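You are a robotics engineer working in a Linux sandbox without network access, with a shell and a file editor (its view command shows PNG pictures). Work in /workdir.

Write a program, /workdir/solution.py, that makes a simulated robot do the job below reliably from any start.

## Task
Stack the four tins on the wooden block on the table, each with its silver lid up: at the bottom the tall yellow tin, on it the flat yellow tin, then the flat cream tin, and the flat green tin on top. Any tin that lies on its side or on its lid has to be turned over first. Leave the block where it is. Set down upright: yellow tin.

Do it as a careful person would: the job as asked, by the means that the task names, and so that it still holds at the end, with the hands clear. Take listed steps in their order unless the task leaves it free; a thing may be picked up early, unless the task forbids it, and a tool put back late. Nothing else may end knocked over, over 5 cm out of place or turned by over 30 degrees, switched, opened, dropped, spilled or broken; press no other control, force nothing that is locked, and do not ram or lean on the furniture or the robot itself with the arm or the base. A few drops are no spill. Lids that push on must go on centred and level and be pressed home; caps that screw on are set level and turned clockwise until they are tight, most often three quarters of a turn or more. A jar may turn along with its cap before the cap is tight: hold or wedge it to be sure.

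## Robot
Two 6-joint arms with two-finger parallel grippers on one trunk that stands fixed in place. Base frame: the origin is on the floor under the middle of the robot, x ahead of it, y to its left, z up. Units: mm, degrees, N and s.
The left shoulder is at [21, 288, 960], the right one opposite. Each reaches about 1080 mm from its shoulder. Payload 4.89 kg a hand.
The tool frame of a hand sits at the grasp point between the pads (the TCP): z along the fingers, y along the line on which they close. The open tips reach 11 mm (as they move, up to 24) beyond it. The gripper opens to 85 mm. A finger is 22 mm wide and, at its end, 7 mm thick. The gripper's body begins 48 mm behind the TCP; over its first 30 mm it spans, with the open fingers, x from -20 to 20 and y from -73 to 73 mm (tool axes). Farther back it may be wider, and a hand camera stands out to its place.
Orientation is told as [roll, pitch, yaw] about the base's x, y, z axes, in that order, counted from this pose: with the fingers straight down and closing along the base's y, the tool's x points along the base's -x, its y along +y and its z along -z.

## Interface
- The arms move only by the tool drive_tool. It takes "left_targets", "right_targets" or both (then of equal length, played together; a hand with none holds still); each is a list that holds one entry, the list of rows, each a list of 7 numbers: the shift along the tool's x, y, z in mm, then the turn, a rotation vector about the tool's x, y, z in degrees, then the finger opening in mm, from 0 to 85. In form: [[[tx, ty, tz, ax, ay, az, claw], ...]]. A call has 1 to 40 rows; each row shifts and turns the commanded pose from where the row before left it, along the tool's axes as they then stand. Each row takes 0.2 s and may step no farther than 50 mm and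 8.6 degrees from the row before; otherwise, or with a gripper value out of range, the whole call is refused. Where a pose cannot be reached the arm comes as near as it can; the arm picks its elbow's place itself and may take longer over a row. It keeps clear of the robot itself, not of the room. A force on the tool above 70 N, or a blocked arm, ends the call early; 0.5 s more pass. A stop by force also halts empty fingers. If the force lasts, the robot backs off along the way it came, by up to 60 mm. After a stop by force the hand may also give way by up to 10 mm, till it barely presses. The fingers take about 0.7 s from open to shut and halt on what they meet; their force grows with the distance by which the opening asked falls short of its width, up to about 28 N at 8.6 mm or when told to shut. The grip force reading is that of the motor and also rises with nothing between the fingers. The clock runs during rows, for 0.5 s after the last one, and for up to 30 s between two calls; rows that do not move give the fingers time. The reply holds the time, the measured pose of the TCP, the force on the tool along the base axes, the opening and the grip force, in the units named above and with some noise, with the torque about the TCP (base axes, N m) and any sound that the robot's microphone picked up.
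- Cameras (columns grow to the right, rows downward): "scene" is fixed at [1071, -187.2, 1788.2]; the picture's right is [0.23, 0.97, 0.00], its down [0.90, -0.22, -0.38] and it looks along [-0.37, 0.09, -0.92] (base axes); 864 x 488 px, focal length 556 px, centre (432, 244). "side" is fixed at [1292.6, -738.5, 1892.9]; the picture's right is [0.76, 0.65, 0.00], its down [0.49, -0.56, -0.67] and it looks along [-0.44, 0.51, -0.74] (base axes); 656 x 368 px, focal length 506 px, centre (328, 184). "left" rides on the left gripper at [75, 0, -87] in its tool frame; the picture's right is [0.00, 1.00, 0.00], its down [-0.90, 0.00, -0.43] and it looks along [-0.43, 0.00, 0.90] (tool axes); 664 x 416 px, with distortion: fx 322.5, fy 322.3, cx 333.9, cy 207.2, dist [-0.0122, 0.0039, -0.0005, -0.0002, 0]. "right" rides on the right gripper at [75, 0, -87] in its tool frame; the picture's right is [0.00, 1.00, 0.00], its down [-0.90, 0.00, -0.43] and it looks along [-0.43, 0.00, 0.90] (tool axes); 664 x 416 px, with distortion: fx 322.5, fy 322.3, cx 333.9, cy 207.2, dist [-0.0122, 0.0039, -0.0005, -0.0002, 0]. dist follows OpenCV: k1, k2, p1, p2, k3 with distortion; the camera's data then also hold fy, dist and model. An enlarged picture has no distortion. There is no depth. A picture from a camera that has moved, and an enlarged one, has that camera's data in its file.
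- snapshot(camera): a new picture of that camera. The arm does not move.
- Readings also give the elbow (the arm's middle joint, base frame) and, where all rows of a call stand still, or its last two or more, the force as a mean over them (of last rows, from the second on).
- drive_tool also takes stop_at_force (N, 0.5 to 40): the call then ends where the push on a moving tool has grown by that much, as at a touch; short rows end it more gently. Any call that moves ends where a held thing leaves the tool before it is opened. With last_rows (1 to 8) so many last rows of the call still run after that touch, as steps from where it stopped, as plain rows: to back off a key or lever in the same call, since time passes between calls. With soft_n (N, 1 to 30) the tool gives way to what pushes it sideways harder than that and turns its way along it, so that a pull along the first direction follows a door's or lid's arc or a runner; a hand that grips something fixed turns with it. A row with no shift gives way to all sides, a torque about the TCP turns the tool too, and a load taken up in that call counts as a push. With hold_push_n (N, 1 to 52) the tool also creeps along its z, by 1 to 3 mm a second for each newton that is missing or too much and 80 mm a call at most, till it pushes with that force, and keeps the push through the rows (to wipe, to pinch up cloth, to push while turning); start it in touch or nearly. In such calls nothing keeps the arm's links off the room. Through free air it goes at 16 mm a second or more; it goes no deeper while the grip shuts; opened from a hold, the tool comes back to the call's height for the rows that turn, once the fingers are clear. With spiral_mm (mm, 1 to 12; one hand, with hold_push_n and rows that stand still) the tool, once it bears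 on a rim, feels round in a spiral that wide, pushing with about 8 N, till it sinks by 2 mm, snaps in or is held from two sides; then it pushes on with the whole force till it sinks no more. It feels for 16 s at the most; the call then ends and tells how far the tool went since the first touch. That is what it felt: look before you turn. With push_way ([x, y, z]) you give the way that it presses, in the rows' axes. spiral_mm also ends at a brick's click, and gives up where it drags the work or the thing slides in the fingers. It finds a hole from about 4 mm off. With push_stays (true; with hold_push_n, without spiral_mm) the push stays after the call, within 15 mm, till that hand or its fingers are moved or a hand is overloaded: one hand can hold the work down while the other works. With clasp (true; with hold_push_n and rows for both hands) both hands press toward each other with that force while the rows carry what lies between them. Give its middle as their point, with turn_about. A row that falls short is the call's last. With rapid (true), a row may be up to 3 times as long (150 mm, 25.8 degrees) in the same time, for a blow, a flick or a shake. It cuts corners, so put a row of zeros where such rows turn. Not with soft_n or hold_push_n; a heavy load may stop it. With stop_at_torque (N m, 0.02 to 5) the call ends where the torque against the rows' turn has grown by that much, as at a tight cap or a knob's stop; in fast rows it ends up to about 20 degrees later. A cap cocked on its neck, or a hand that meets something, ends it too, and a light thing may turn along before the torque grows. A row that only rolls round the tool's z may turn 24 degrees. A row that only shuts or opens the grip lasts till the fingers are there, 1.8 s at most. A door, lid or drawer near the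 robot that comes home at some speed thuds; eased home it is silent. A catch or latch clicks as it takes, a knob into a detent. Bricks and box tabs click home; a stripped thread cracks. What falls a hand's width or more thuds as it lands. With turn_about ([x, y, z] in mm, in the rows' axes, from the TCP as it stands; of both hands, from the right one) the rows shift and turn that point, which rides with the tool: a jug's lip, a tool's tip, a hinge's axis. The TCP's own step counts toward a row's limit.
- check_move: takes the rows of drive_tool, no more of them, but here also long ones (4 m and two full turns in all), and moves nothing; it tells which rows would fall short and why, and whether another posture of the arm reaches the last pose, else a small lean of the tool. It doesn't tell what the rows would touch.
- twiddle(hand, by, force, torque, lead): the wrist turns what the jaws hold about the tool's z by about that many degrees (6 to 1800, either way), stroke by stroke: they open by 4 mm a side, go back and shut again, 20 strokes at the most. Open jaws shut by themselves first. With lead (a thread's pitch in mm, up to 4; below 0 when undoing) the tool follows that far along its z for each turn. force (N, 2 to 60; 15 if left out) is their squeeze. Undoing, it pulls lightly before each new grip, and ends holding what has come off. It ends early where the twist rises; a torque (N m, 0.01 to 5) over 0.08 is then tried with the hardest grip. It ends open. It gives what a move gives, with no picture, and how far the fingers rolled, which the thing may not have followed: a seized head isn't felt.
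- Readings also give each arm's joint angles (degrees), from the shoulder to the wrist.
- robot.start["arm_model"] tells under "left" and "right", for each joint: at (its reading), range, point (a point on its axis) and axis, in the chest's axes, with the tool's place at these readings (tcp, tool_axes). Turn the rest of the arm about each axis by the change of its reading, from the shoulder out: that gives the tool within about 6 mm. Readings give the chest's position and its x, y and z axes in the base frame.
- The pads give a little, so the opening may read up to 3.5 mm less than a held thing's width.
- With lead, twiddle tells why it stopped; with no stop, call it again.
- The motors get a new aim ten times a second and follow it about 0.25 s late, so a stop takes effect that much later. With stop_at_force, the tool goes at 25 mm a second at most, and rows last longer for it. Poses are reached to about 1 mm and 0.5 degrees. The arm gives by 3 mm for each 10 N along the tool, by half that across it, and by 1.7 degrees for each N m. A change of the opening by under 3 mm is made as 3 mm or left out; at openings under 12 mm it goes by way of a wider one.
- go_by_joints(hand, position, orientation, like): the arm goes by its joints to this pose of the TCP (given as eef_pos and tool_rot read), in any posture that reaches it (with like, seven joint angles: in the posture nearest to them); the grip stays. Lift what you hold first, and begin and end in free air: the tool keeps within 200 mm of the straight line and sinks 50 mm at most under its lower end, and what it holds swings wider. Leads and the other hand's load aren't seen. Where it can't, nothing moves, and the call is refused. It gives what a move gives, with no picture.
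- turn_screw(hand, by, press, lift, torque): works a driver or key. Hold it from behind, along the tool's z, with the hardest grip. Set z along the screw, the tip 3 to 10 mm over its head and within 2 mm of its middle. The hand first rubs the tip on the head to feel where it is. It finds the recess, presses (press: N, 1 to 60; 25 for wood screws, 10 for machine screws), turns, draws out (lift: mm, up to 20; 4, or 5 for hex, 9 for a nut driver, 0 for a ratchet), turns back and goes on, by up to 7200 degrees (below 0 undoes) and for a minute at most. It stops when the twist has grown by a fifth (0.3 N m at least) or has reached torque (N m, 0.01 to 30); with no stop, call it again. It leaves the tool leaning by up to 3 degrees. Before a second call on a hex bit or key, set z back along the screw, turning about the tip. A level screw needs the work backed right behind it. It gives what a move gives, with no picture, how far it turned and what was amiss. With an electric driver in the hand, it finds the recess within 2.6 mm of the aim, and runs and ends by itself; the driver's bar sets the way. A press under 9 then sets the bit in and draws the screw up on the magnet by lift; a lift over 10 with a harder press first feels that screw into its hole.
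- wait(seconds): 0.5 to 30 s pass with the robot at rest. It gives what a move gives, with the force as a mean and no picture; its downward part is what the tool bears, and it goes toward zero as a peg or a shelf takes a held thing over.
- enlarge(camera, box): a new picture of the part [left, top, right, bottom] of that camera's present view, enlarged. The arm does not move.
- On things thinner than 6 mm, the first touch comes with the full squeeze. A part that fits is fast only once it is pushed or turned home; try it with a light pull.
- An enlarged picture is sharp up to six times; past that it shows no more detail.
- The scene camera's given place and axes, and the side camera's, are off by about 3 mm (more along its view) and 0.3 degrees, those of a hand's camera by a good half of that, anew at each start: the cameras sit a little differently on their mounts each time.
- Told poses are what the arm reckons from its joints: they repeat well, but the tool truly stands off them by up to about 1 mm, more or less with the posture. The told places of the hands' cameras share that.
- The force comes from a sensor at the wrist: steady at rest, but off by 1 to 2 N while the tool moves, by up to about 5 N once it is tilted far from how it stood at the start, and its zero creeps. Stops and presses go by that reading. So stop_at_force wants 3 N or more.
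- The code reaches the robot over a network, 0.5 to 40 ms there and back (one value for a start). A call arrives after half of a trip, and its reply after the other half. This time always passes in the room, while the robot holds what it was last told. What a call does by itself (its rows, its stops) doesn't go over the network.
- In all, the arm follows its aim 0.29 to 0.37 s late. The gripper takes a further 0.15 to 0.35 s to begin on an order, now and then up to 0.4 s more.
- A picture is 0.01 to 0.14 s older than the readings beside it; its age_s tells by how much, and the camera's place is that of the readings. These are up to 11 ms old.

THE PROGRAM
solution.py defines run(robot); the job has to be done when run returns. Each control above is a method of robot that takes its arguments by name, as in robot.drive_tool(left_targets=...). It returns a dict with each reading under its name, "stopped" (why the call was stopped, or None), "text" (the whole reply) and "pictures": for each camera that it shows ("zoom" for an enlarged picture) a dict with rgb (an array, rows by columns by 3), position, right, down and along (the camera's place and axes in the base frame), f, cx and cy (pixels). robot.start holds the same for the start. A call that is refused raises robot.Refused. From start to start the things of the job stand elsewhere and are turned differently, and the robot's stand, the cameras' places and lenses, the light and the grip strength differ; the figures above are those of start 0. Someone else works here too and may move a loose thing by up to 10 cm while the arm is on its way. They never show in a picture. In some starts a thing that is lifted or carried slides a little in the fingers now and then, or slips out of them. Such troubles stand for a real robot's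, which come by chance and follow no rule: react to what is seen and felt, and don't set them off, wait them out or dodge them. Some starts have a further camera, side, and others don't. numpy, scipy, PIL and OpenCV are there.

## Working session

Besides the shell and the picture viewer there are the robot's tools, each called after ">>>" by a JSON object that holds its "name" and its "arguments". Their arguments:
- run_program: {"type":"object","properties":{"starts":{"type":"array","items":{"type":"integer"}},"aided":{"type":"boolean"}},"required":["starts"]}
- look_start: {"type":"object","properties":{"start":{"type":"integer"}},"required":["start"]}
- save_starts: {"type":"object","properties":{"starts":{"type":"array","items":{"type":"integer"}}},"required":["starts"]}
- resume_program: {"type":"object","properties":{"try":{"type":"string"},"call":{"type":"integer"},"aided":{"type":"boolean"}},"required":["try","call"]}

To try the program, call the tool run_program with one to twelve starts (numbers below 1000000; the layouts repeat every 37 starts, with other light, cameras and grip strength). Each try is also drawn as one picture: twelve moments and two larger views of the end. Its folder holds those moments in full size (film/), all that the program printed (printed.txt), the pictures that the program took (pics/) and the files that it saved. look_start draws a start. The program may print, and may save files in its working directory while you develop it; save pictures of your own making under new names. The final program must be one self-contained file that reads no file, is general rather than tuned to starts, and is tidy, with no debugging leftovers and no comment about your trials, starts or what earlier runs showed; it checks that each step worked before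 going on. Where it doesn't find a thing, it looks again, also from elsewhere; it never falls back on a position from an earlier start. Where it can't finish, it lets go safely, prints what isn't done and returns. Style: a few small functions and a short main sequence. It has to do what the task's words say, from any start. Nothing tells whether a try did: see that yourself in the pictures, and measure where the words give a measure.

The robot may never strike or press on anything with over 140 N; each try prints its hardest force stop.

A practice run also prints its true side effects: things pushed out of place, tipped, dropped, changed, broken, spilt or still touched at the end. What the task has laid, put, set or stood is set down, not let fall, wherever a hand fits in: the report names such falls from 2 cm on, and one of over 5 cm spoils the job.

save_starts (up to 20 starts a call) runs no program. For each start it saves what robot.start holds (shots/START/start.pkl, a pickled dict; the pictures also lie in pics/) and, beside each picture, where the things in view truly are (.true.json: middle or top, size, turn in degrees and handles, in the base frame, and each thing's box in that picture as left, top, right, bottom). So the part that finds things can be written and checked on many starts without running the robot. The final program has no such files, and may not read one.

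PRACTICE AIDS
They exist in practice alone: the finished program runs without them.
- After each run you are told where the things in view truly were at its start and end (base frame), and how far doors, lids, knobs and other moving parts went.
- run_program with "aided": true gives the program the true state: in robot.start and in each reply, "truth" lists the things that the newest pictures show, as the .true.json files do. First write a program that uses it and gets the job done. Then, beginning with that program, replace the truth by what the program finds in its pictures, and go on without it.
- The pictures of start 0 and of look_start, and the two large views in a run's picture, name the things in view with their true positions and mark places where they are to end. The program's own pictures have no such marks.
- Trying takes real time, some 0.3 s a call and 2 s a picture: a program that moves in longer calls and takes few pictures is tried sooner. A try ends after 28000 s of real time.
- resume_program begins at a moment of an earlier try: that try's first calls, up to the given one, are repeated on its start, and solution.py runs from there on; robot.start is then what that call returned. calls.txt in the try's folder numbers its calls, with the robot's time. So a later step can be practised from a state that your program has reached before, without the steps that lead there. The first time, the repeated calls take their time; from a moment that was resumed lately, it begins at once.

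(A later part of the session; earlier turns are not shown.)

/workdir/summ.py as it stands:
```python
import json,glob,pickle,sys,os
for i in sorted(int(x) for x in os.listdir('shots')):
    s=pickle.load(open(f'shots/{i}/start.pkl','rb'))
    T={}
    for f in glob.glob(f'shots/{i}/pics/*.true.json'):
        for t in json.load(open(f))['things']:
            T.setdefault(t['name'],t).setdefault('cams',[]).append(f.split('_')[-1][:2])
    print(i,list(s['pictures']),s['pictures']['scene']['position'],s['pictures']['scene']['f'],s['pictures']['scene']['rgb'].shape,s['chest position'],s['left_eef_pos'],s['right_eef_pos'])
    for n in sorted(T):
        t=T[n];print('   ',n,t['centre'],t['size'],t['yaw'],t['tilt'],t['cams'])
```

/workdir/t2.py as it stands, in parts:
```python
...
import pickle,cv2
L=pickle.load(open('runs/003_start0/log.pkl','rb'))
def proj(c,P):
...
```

View /workdir/v/a.png

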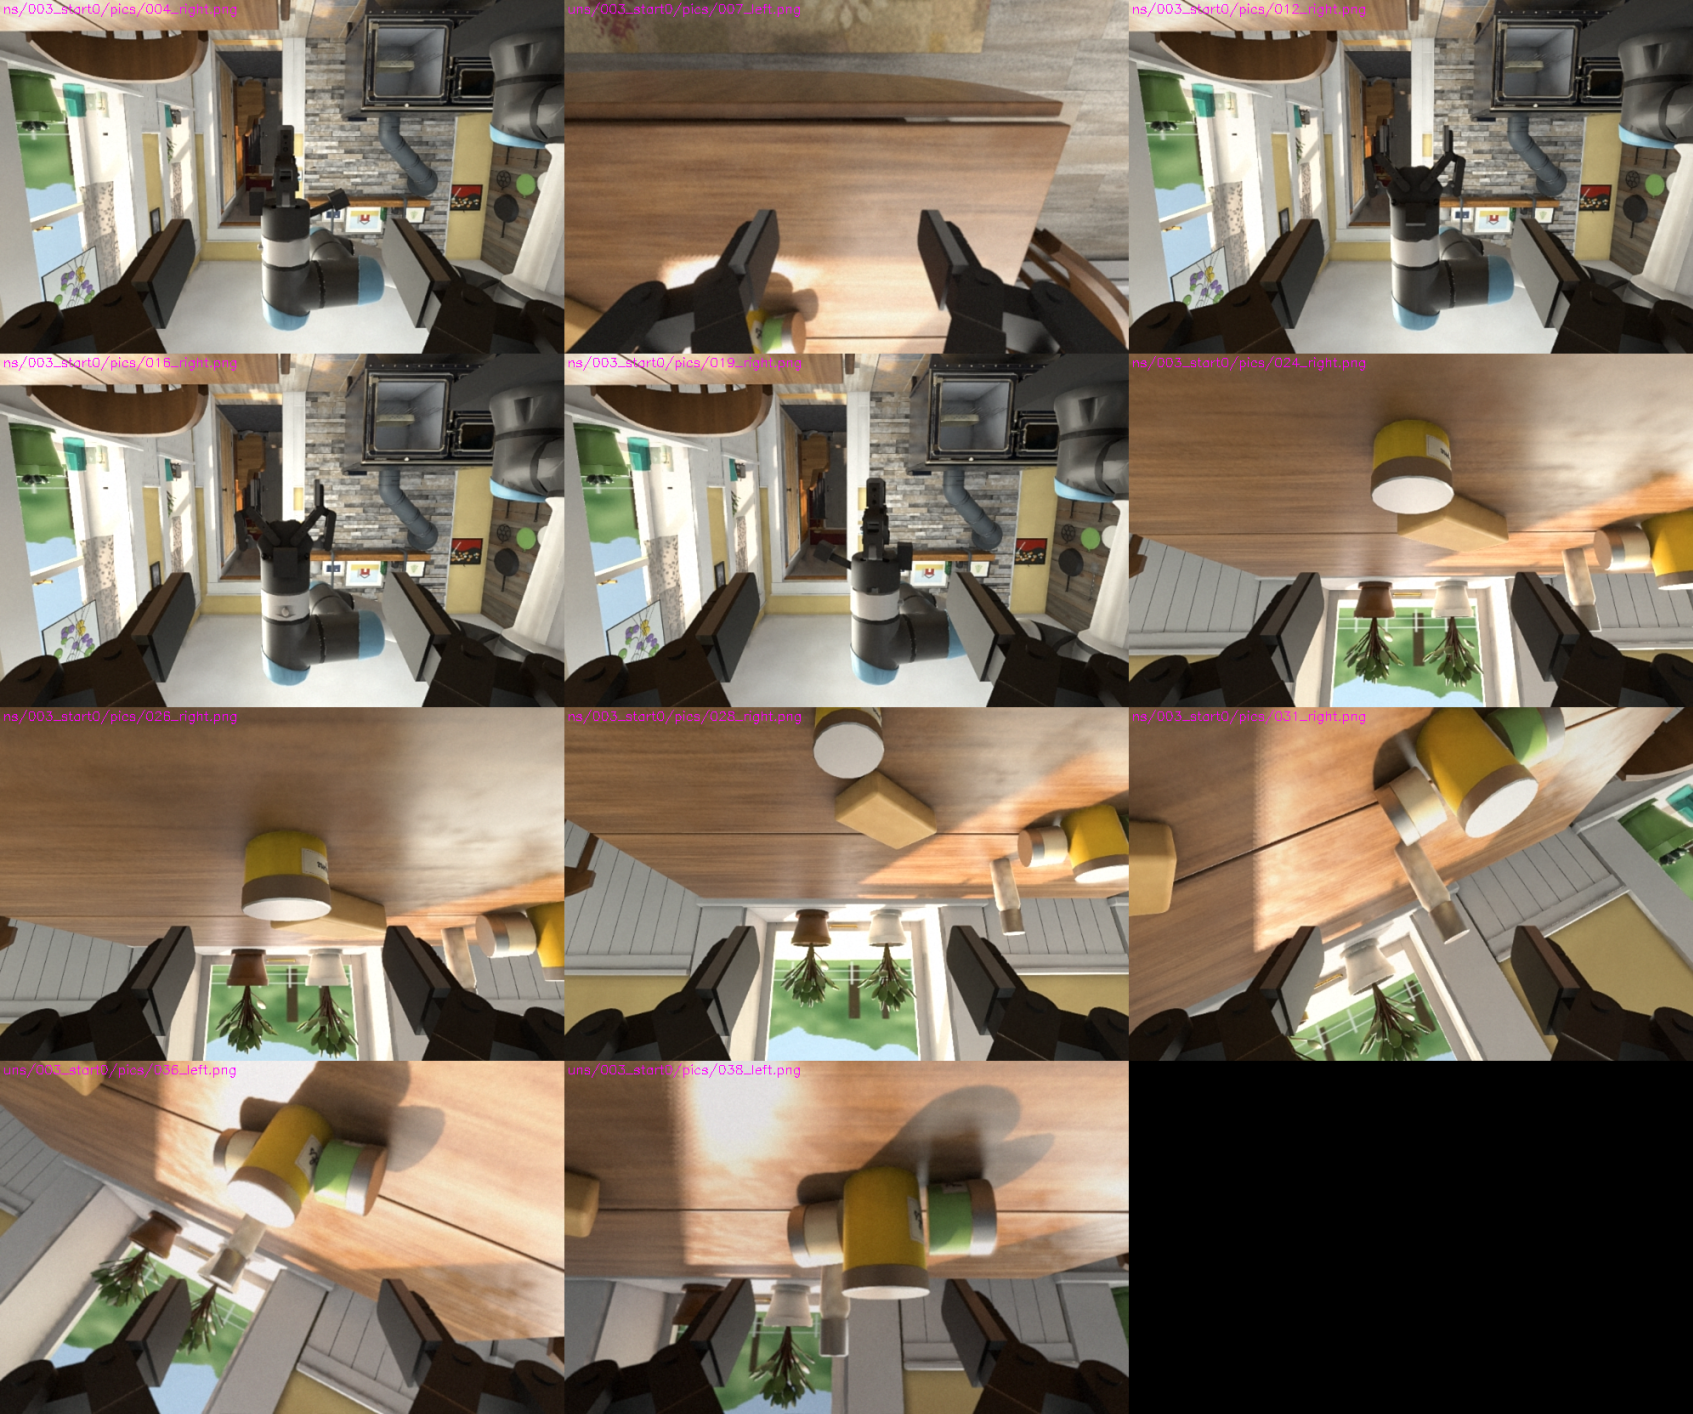

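View /workdir/v/b.png

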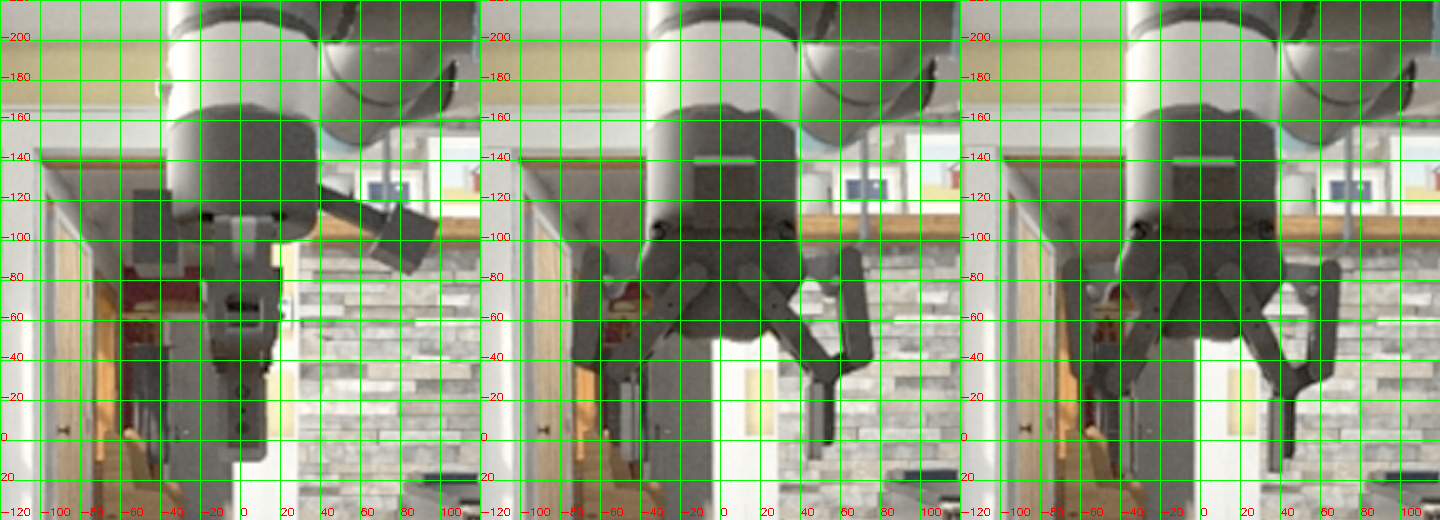

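>>> {"name": "save_starts", "arguments": {"starts": [37,38,39,40,41,42,43,44,45,46,47,48,49,50,51,52,53,54,55,56]}}

```text
shots/37: start.pkl, pics/000_scene.true.json, pics/000_right.true.json, pics/000_left.true.json, pics/000_side.true.json
shots/38: start.pkl, pics/000_scene.true.json, pics/000_right.true.json, pics/000_left.true.json, pics/000_side.true.json
shots/39: start.pkl, pics/000_scene.true.json, pics/000_right.true.json, pics/000_left.true.json, pics/000_side.true.json
shots/40: start.pkl, pics/000_scene.true.json, pics/000_right.true.json, pics/000_left.true.json, pics/000_side.true.json
shots/41: start.pkl, pics/000_scene.true.json, pics/000_right.true.json, pics/000_left.true.json, pics/000_side.true.json
shots/42: start.pkl, pics/000_scene.true.json, pics/000_right.true.json, pics/000_left.true.json, pics/000_side.true.json
shots/43: start.pkl, pics/000_scene.true.json, pics/000_right.true.json, pics/000_left.true.json, pics/000_side.true.json
shots/44: start.pkl, pics/000_scene.true.json, pics/000_right.true.json, pics/000_left.true.json, pics/000_side.true.json
shots/45: start.pkl, pics/000_scene.true.json, pics/000_right.true.json, pics/000_left.true.json, pics/000_side.true.json
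shots/46: start.pkl, pics/000_scene.true.json, pics/000_right.true.json, pics/000_left.true.json, pics/000_side.true.json
shots/47: start.pkl, pics/000_scene.true.json, pics/000_right.true.json, pics/000_left.true.json, pics/000_side.true.json
shots/48: start.pkl, pics/000_scene.true.json, pics/000_right.true.json, pics/000_left.true.json, pics/000_side.true.json
shots/49: start.pkl, pics/000_scene.true.json, pics/000_right.true.json, pics/000_left.true.json, pics/000_side.true.json
shots/50: start.pkl, pics/000_scene.true.json, pics/000_right.true.json, pics/000_left.true.json, pics/000_side.true.json
shots/51: start.pkl, pics/000_scene.true.json, pics/000_right.true.json, pics/000_left.true.json, pics/000_side.true.json
shots/52: start.pkl, pics/000_scene.true.json, pics/000_right.true.json, pics/000_left.true.json, pics/000_side.true.json
shots/53: start.pkl, pics/000_scene.true.json, pics/000_right.true.json, pics/000_left.true.json, pics/000_side.true.json
shots/54: start.pkl, pics/000_scene.true.json, pics/000_right.true.json, pics/000_left.true.json, pics/000_side.true.json
shots/55: start.pkl, pics/000_scene.true.json, pics/000_right.true.json, pics/000_left.true.json, pics/000_side.true.json
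shots/56: start.pkl, pics/000_scene.true.json, pics/000_right.true.json, pics/000_left.true.json, pics/000_side.true.json
```

>>> {"name": "save_starts", "arguments": {"starts": [370,371,372,373,374,375,376,377,378,379,380,381,382,383,384,385,386,387,388,389]}}

```text
shots/370: start.pkl, pics/000_scene.true.json, pics/000_right.true.json, pics/000_left.true.json, pics/000_side.true.json
shots/371: start.pkl, pics/000_scene.true.json, pics/000_right.true.json, pics/000_left.true.json, pics/000_side.true.json
shots/372: start.pkl, pics/000_scene.true.json, pics/000_right.true.json, pics/000_left.true.json, pics/000_side.true.json
shots/373: start.pkl, pics/000_scene.true.json, pics/000_right.true.json, pics/000_left.true.json, pics/000_side.true.json
shots/374: start.pkl, pics/000_scene.true.json, pics/000_right.true.json, pics/000_left.true.json, pics/000_side.true.json
shots/375: start.pkl, pics/000_scene.true.json, pics/000_right.true.json, pics/000_left.true.json, pics/000_side.true.json
shots/376: start.pkl, pics/000_scene.true.json, pics/000_right.true.json, pics/000_left.true.json, pics/000_side.true.json
shots/377: start.pkl, pics/000_scene.true.json, pics/000_right.true.json, pics/000_left.true.json, pics/000_side.true.json
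shots/378: start.pkl, pics/000_scene.true.json, pics/000_right.true.json, pics/000_left.true.json, pics/000_side.true.json
shots/379: start.pkl, pics/000_scene.true.json, pics/000_right.true.json, pics/000_left.true.json, pics/000_side.true.json
shots/380: start.pkl, pics/000_scene.true.json, pics/000_right.true.json, pics/000_left.true.json, pics/000_side.true.json
shots/381: start.pkl, pics/000_scene.true.json, pics/000_right.true.json, pics/000_left.true.json, pics/000_side.true.json
shots/382: start.pkl, pics/000_scene.true.json, pics/000_right.true.json, pics/000_left.true.json, pics/000_side.true.json
shots/383: start.pkl, pics/000_scene.true.json, pics/000_right.true.json, pics/000_left.true.json, pics/000_side.true.json
shots/384: start.pkl, pics/000_scene.true.json, pics/000_right.true.json, pics/000_left.true.json, pics/000_side.true.json
shots/385: start.pkl, pics/000_scene.true.json, pics/000_right.true.json, pics/000_left.true.json, pics/000_side.true.json
shots/386: start.pkl, pics/000_scene.true.json, pics/000_right.true.json, pics/000_left.true.json, pics/000_side.true.json
shots/387: start.pkl, pics/000_scene.true.json, pics/000_right.true.json, pics/000_left.true.json, pics/000_side.true.json
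shots/388: start.pkl, pics/000_scene.true.json, pics/000_right.true.json, pics/000_left.true.json, pics/000_side.true.json
shots/389: start.pkl, pics/000_scene.true.json, pics/000_right.true.json, pics/000_left.true.json, pics/000_side.true.json
```

>>> {"name": "save_starts", "arguments": {"starts": [37000,37001,37002,37003,37004,37005,37006,37007,37008,37009,37010,37011,37012,37013,37014,37015,37016,37017,37018,37019]}}

```text
shots/37000: start.pkl, pics/000_scene.true.json, pics/000_right.true.json, pics/000_left.true.json, pics/000_side.true.json
shots/37001: start.pkl, pics/000_scene.true.json, pics/000_right.true.json, pics/000_left.true.json, pics/000_side.true.json
shots/37002: start.pkl, pics/000_scene.true.json, pics/000_right.true.json, pics/000_left.true.json, pics/000_side.true.json
shots/37003: start.pkl, pics/000_scene.true.json, pics/000_right.true.json, pics/000_left.true.json, pics/000_side.true.json
shots/37004: start.pkl, pics/000_scene.true.json, pics/000_right.true.json, pics/000_left.true.json, pics/000_side.true.json
shots/37005: start.pkl, pics/000_scene.true.json, pics/000_right.true.json, pics/000_left.true.json, pics/000_side.true.json
shots/37006: start.pkl, pics/000_scene.true.json, pics/000_right.true.json, pics/000_left.true.json, pics/000_side.true.json
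shots/37007: start.pkl, pics/000_scene.true.json, pics/000_right.true.json, pics/000_left.true.json, pics/000_side.true.json
shots/37008: start.pkl, pics/000_scene.true.json, pics/000_right.true.json, pics/000_left.true.json, pics/000_side.true.json
shots/37009: start.pkl, pics/000_scene.true.json, pics/000_right.true.json, pics/000_left.true.json, pics/000_side.true.json
shots/37010: start.pkl, pics/000_scene.true.json, pics/000_right.true.json, pics/000_left.true.json, pics/000_side.true.json
shots/37011: start.pkl, pics/000_scene.true.json, pics/000_right.true.json, pics/000_left.true.json, pics/000_side.true.json
shots/37012: start.pkl, pics/000_scene.true.json, pics/000_right.true.json, pics/000_left.true.json, pics/000_side.true.json
shots/37013: start.pkl, pics/000_scene.true.json, pics/000_right.true.json, pics/000_left.true.json, pics/000_side.true.json
shots/37014: start.pkl, pics/000_scene.true.json, pics/000_right.true.json, pics/000_left.true.json, pics/000_side.true.json
shots/37015: start.pkl, pics/000_scene.true.json, pics/000_right.true.json, pics/000_left.true.json, pics/000_side.true.json
shots/37016: start.pkl, pics/000_scene.true.json, pics/000_right.true.json, pics/000_left.true.json, pics/000_side.true.json
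shots/37017: start.pkl, pics/000_scene.true.json, pics/000_right.true.json, pics/000_left.true.json, pics/000_side.true.json
shots/37018: start.pkl, pics/000_scene.true.json, pics/000_right.true.json, pics/000_left.true.json, pics/000_side.true.json
shots/37019: start.pkl, pics/000_scene.true.json, pics/000_right.true.json, pics/000_left.true.json, pics/000_side.true.json
```

```bash
cd /workdir; python3 summ.py > summ.txt; grep -A5 -E '^(0|37|370|37000|3|40|373) ' summ.txt | cut -c1-150; grep -c side summ.txt
cat > data.py <<'E'
import json,glob,pickle,os,numpy as np
NAMES={'flints tin':'tall yellow','thyme tin':'flat yellow','sage tin':'flat cream','mint tin':'flat green','spoon rest block':'block','salt shaker':'shaker'}
def starts(): return sorted(int(x) for x in os.listdir('shots'))
def load(i):
    s=pickle.load(open(f'shots/{i}/start.pkl','rb'));T={}
    for f in glob.glob(f'shots/{i}/pics/*.true.json'):
        for t in json.load(open(f))['things']:
            if t['name'] in NAMES:T[NAMES[t['name']]]=t
    out={}
    for n,t in T.items():
        c=np.array(t['centre']);y=np.radians(t['yaw'])
        if n=='block':a=np.array([np.cos(y),np.sin(y),0])
        elif t['tilt']<10:a=np.array([0,0,1.])
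        else:
            a=np.array([-np.sin(y),np.cos(y),0]);a*=np.sign(a@(c-T['tall yellow']['centre']));a[2]=.03;a/=np.linalg.norm(a)
        out[n]=(c,a)
    return s,out
E
cat > t3.py <<'E'
from data import *
import cv2
def proj(c,P):
    d=P-c['position'];z=d@c['along'];return np.array([c['cx']+c['f']*(d@c['right'])/z,c['cy']+c['f']*(d@c['down'])/z])
tiles=[]
for i in starts():
    s,T=load(i);c=s['pictures']['scene'];row=[]
    for n,w in(('tall yellow',115),('flat yellow',58),('block',90)):
        u,v=proj(c,T[n][0]);k=c['f']/np.linalg.norm(T[n][0]-c['position'])
        im=cv2.getRectSubPix(c['rgb'],(int(2*w*k),int(2*w*k)),(u,v))
        row.append(cv2.resize(im,(140,140) if n[0]=='t' else(70,70),interpolation=cv2.INTER_CUBIC)[...,::-1])
    t=np.hstack([row[0],np.vstack(row[1:])]).copy();cv2.putText(t,str(i),(2,12),0,.4,(255,255,0));tiles.append(t)
cv2.imwrite('v/a.png',np.vstack([np.hstack(tiles[k:k+8]) for k in range(0,80,8)]))
E
python3 t3.py
```

```text
0 ['scene', 'right', 'left', 'side'] [1071.  -187.2 1788.2] 556.1 (488, 864, 3) [-0.0, -0.0, 960.0] [544.3, 136.0, 1133.7] [595.3, -278.4, 1103.8]
    flints tin [963.0, 30.0, 810.0] [72.0, 72.0, 100.0] -165.0 0 ['si', 'sc', 'ri', 'le']
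    mint tin [960.0, 96.0, 793.0] [66.0, 66.0, 50.0] -165.0 88 ['si', 'sc', 'ri', 'le']
    sage tin [1001.0, -27.0, 793.0] [66.0, 66.0, 50.0] -166.0 88 ['si', 'sc', 'ri', 'le']
    spoon rest block [928.0, -300.0, 780.0] [140.0, 80.0, 40.0] -132.0 0 ['si', 'sc', 'ri', 'le']
    thyme tin [783.0, -358.0, 785.0] [66.0, 66.0, 50.0] -155.0 0 ['si', 'sc', 'ri', 'le']
--
3 ['scene', 'right', 'left', 'side'] [ 871.2 -278.4 1803.1] 460.1 (488, 864, 3) [0.0, 0.1, 960.2] [517.6, 215.0, 1194.3] [570.9, -252.9, 1151.0]
    flints tin [798.0, 192.0, 810.0] [72.0, 72.0, 100.0] -70.0 0 ['si', 'sc', 'ri', 'le']
    mint tin [740.0, 160.0, 793.0] [66.0, 66.0, 50.0] -71.0 88 ['si', 'sc', 'ri', 'le']
    sage tin [861.0, 209.0, 792.0] [66.0, 66.0, 50.0] -69.0 88 ['si', 'sc', 'ri', 'le']
    spoon rest block [942.0, -33.0, 780.0] [140.0, 80.0, 40.0] -26.0 0 ['si', 'sc', 'ri', 'le']
    thyme tin [922.0, -269.0, 785.0] [66.0, 66.0, 50.0] 167.0 0 ['si', 'sc', 'ri', 'le']
--
37 ['scene', 'right', 'left', 'side'] [1012.2 -212.1 1835.9] 518.3 (488, 864, 3) [0.2, 0.0, 959.9] [527.8, 189.1, 1155.2] [551.2, -266.4, 1162.7]
    flints tin [963.0, 30.0, 810.0] [72.0, 72.0, 100.0] -165.0 0 ['si', 'sc', 'ri', 'le']
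    mint tin [960.0, 96.0, 793.0] [66.0, 66.0, 50.0] -165.0 88 ['si', 'sc', 'ri', 'le']
    sage tin [1001.0, -27.0, 793.0] [66.0, 66.0, 50.0] -166.0 88 ['si', 'sc', 'ri', 'le']
    spoon rest block [928.0, -300.0, 780.0] [140.0, 80.0, 40.0] -132.0 0 ['si', 'sc', 'ri', 'le']
    thyme tin [783.0, -358.0, 785.0] [66.0, 66.0, 50.0] -155.0 0 ['si', 'sc', 'ri', 'le']
--
40 ['scene', 'right', 'left', 'side'] [ 963.8  222.6 1808.3] 574.9 (488, 864, 3) [0.1, 0.0, 959.9] [499.0, 255.8, 1176.8] [529.9, -182.8, 1088.4]
    flints tin [798.0, 192.0, 810.0] [72.0, 72.0, 100.0] -70.0 0 ['si', 'sc', 'ri', 'le']
    mint tin [740.0, 160.0, 793.0] [66.0, 66.0, 50.0] -71.0 88 ['si', 'sc', 'ri', 'le']
    sage tin [861.0, 209.0, 792.0] [66.0, 66.0, 50.0] -69.0 88 ['si', 'sc', 'ri', 'le']
    spoon rest block [942.0, -33.0, 780.0] [140.0, 80.0, 40.0] -26.0 0 ['si', 'sc', 'ri', 'le']
    thyme tin [922.0, -269.0, 785.0] [66.0, 66.0, 50.0] 167.0 0 ['si', 'sc', 'ri', 'le']
--
370 ['scene', 'right', 'left', 'side'] [1209.3  -67.9 2101.7] 670.4 (488, 864, 3) [-0.1, -0.1, 959.9] [550.3, 106.5, 1140.8] [523.6, -361.5, 1164.3]
    flints tin [963.0, 30.0, 810.0] [72.0, 72.0, 100.0] -165.0 0 ['si', 'sc', 'ri', 'le']
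    mint tin [960.0, 96.0, 793.0] [66.0, 66.0, 50.0] -165.0 88 ['si', 'sc', 'ri', 'le']
    sage tin [1001.0, -27.0, 793.0] [66.0, 66.0, 50.0] -166.0 88 ['si', 'sc', 'ri', 'le']
    spoon rest block [928.0, -300.0, 780.0] [140.0, 80.0, 40.0] -132.0 0 ['si', 'sc', 'ri', 'le']
    thyme tin [783.0, -358.0, 785.0] [66.0, 66.0, 50.0] -155.0 0 ['si', 'sc', 'ri', 'le']
--
373 ['scene', 'right', 'left', 'side'] [ 976.8   76.  1819.8] 518.6 (488, 864, 3) [-0.1, -0.1, 959.9] [544.1, 297.7, 1131.7] [524.5, -198.0, 1195.0]
    flints tin [798.0, 192.0, 810.0] [72.0, 72.0, 100.0] -70.0 0 ['si', 'sc', 'ri', 'le']
    mint tin [740.0, 160.0, 793.0] [66.0, 66.0, 50.0] -71.0 88 ['si', 'sc', 'ri', 'le']
    sage tin [861.0, 209.0, 792.0] [66.0, 66.0, 50.0] -69.0 88 ['si', 'sc', 'ri', 'le']
    spoon rest block [942.0, -33.0, 780.0] [140.0, 80.0, 40.0] -26.0 0 ['si', 'sc', 'ri', 'le']
    thyme tin [922.0, -269.0, 785.0] [66.0, 66.0, 50.0] 167.0 0 ['si', 'sc', 'ri', 'le']
--
37000 ['scene', 'right', 'left', 'side'] [ 966.3  -28.2 1838.2] 593.9 (488, 864, 3) [0.1, -0.1, 959.9] [533.7, 172.0, 1147.6] [608.4, -321.6, 1089.6]
    flints tin [963.0, 30.0, 810.0] [72.0, 72.0, 100.0] -165.0 0 ['si', 'sc', 'ri', 'le']
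    mint tin [960.0, 96.0, 793.0] [66.0, 66.0, 50.0] -165.0 88 ['si', 'sc', 'ri', 'le']
    sage tin [1001.0, -27.0, 793.0] [66.0, 66.0, 50.0] -166.0 88 ['si', 'sc', 'ri', 'le']
    spoon rest block [928.0, -300.0, 780.0] [140.0, 80.0, 40.0] -132.0 0 ['si', 'sc', 'ri', 'le']
    thyme tin [783.0, -358.0, 785.0] [66.0, 66.0, 50.0] -155.0 0 ['si', 'sc', 'ri', 'le']
80
```

View /workdir/v/a.png

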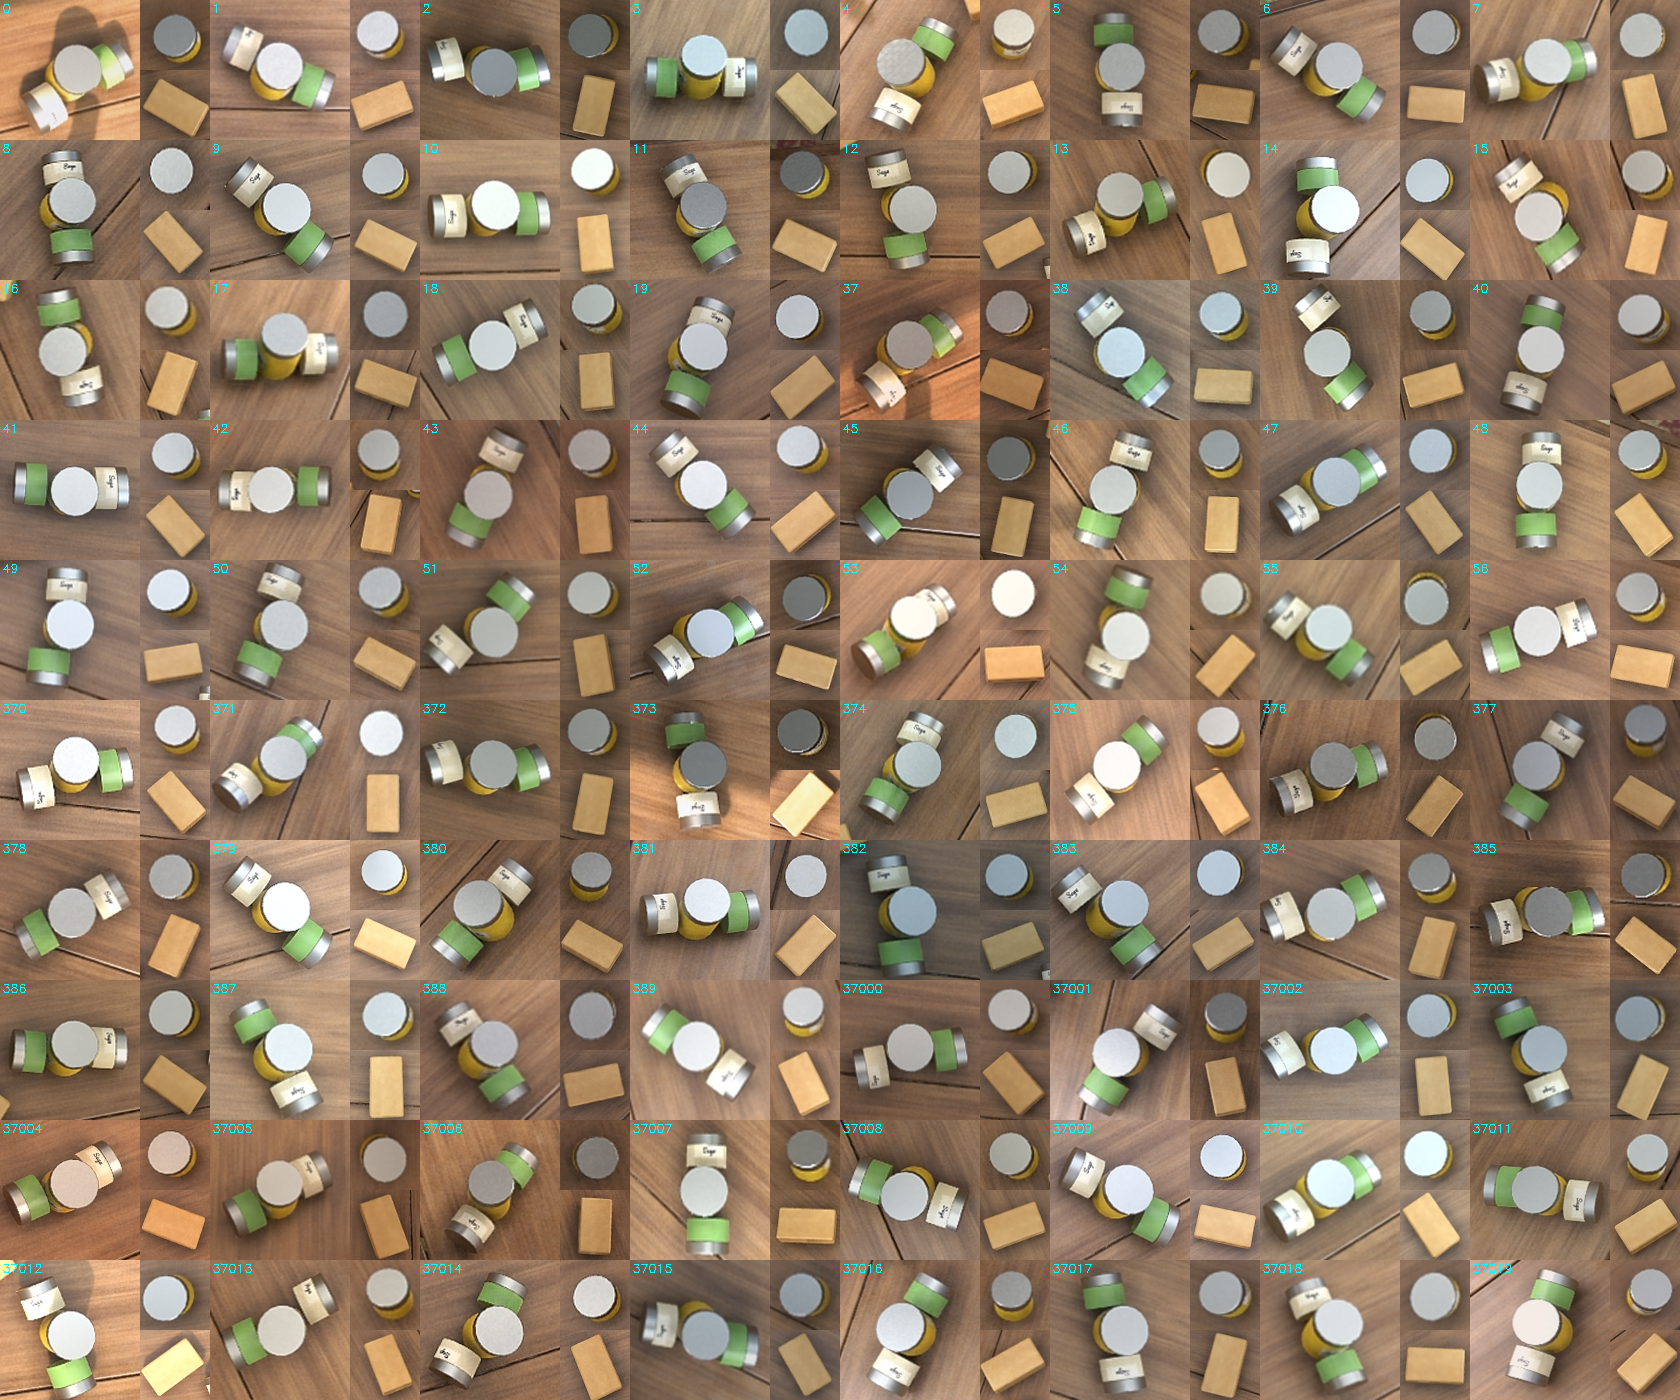

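```bash
cd /workdir; cat > t4.py <<'E'
from data import *
import cv2
def proj(c,P):
    d=P-c['position'];z=d@c['along'];return np.stack([c['cx']+c['f']*(d@c['right'])/z,c['cy']+c['f']*(d@c['down'])/z],-1)
def samp(im,uv):
    uv=uv.reshape(-1,2);ok=(uv>=0).all(1)&(uv[:,0]<im.shape[1]-1)&(uv[:,1]<im.shape[0]-1);uv=uv[ok].round().astype(int);return im[uv[:,1],uv[:,0]]
D={}
rng=np.random.default_rng(0)
for i in starts():
    s,T=load(i)
    for cam in('scene','side','left','right'):
        c=s['pictures'][cam];im=np.log(cv2.GaussianBlur(c['rgb'].astype('f4'),(0,0),.8)+8)
        P=np.c_[rng.uniform(700,1050,2000),rng.uniform(-450,450,2000),np.full(2000,760.)]
        tab=samp(im,proj(c,P))
        tab=tab[tab.mean(1)>np.log(60)] if cam in('left','right') else tab
        f=lambda x:np.stack([x.mean(1),x[:,0]-x[:,1],x[:,2]-x[:,1]],1)
        ref=np.median(f(tab),0);D.setdefault('ref'+cam,[]).append(ref[None])
        def add(k,P):
            v=samp(im,proj(c,P))
            if len(v)>3:D.setdefault(k,[]).append(np.median(f(v),0)[None]-ref)
        D.setdefault('table',[]).append(f(tab)[:15]-ref)
        if cam in('left','right'):
            ok=lambda n:proj(c,T[n][0])[1]<250
        else: ok=lambda n:True
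        for n,r,H in(('tall yellow',36,100),('flat yellow',33,50),('flat cream',33,50),('flat green',33,50)):
            if n not in T or not ok(n):continue
            p,a=T[n];e=c['position']-p;e/=np.linalg.norm(e);k=e@a;e1=e-k*a;e1/=np.linalg.norm(e1);e2=np.cross(a,e1)
            if a[2]>.9: add('lid',p+a*H/2+rng.uniform(-12,12,(20,1))*e1+rng.uniform(-12,12,(20,1))*e2)
            if abs(k)<.85 and (a[2]>.9 or k>-.1):
                for t0 in(-.6,0,.6):
                    th=t0+rng.uniform(-.15,.15,(20,1));add(n,p+a*(H/2-30+rng.uniform(-4,4,(20,1)))+r*(np.cos(th)*e1+np.sin(th)*e2))
                if a[2]<.5 and cam=='scene':
                    th=rng.uniform(-.7,.7,(20,1));add('band',p+a*(H/2-8)+r*(np.cos(th)*e1+np.sin(th)*e2))
        if 'block' in T and ok('block'):add('block',T['block'][0]+[0,0,20]+rng.uniform(-15,15,(20,3))*[1,1,0])
im=np.full((900,1800,3),255,'u1')
col={'table':(150,150,200),'lid':(90,90,90),'tall yellow':(0,200,255),'flat yellow':(0,160,220),'flat cream':(255,0,255),'flat green':(0,180,0),'block':(0,0,255),'band':(255,150,0)}
for k,v in D.items():
    v=np.vstack(v);print(k,len(v),np.percentile(v,[5,50,95],axis=0).round(2).T.tolist())
for k in col:
    for l,r,b in np.vstack(D[k]):
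        cv2.circle(im,(int(600+r*700),int(250-b*450)),2,col[k],-1);cv2.circle(im,(int(1350+l*300),int(250-b*450)),2,col[k],-1)
for g in np.arange(-1.4,1.01,.2):
    cv2.line(im,(0,int(250-g*450)),(1800,int(250-g*450)),(220,220,220));cv2.putText(im,'%.1f'%g,(0,int(250-g*450)),0,.4,0)
    if g<.45:cv2.line(im,(int(600+g*700),0),(int(600+g*700),900),(220,220,220));cv2.putText(im,'%.1f'%g,(int(600+g*700),890),0,.4,0)
    cv2.line(im,(int(1350+g*300),0),(int(1350+g*300),900),(220,220,220));cv2.putText(im,'%.1f'%g,(int(1350+g*300),890),0,.4,0)
cv2.imwrite('v/a.png',im)
# tin shape
L=pickle.load(open('runs/003_start0/log.pkl','rb'));tiles=[]
for k,p,H in((8,[783,-358,785],50),(12,[963,30,810],100)):
    c=L[k][1];p=np.array(p,float);e=c['position']-p;e[2]=0;e/=np.linalg.norm(e);e2=np.cross([0,0,1],e)
    A,Z=np.meshgrid(np.arange(-45,45,.15),np.arange(60,-60,-.15))
    for off in(0,33 if H==50 else 36):
        uv=proj(c,p+e*off+A[...,None]*e2+Z[...,None]*[0,0,1]).astype('f4')
        t=cv2.remap(c['rgb'],uv[...,0],uv[...,1],cv2.INTER_CUBIC)[...,::-1].copy()
        for z in range(-60,60,5):y=int((60-z)/.15);cv2.line(t,(280,y),(320,y),(255,0,0));cv2.putText(t,str(z),(322,y),0,.4,(255,0,0))
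        for a in(-36,-33,-30,30,33,36):x=int((a+45)/.15);cv2.line(t,(x,0),(x,800),(255,0,0))
        tiles.append(t)
cv2.imwrite('v/b.png',cv2.resize(np.hstack(tiles),None,fx=.8,fy=.8))
E
python3 t4.py
```

```text
refscene 80 [[4.55, 4.79, 5.02], [0.15, 0.22, 0.31], [-0.28, -0.21, -0.14]]
table 4800 [[-0.39, 0.0, 0.51], [-0.2, -0.0, 0.07], [-0.16, -0.0, 0.18]]
lid 371 [[0.0, 0.44, 0.64], [-0.28, -0.24, -0.19], [0.15, 0.21, 0.27]]
flat cream 374 [[0.24, 0.56, 0.79], [-0.24, -0.19, -0.13], [0.01, 0.12, 0.24]]
band 102 [[0.1, 0.42, 0.59], [-0.25, -0.22, -0.18], [0.15, 0.19, 0.24]]
block 178 [[0.24, 0.34, 0.45], [-0.07, -0.03, 0.0], [-0.18, -0.15, -0.09]]
refside 80 [[4.56, 4.77, 5.0], [0.16, 0.23, 0.3], [-0.32, -0.24, -0.15]]
tall yellow 193 [[-0.43, -0.13, 0.33], [-0.14, -0.03, 0.03], [-1.04, -0.88, -0.46]]
refleft 80 [[4.63, 4.76, 4.92], [0.12, 0.21, 0.28], [-0.3, -0.23, -0.12]]
refright 80 [[4.68, 4.81, 5.02], [0.14, 0.21, 0.28], [-0.29, -0.2, -0.1]]
flat yellow 247 [[-0.57, -0.17, 0.27], [-0.17, -0.04, 0.04], [-1.04, -0.85, 0.13]]
flat green 258 [[-0.17, 0.13, 0.4], [-0.53, -0.47, -0.42], [-0.35, -0.25, -0.13]]
```

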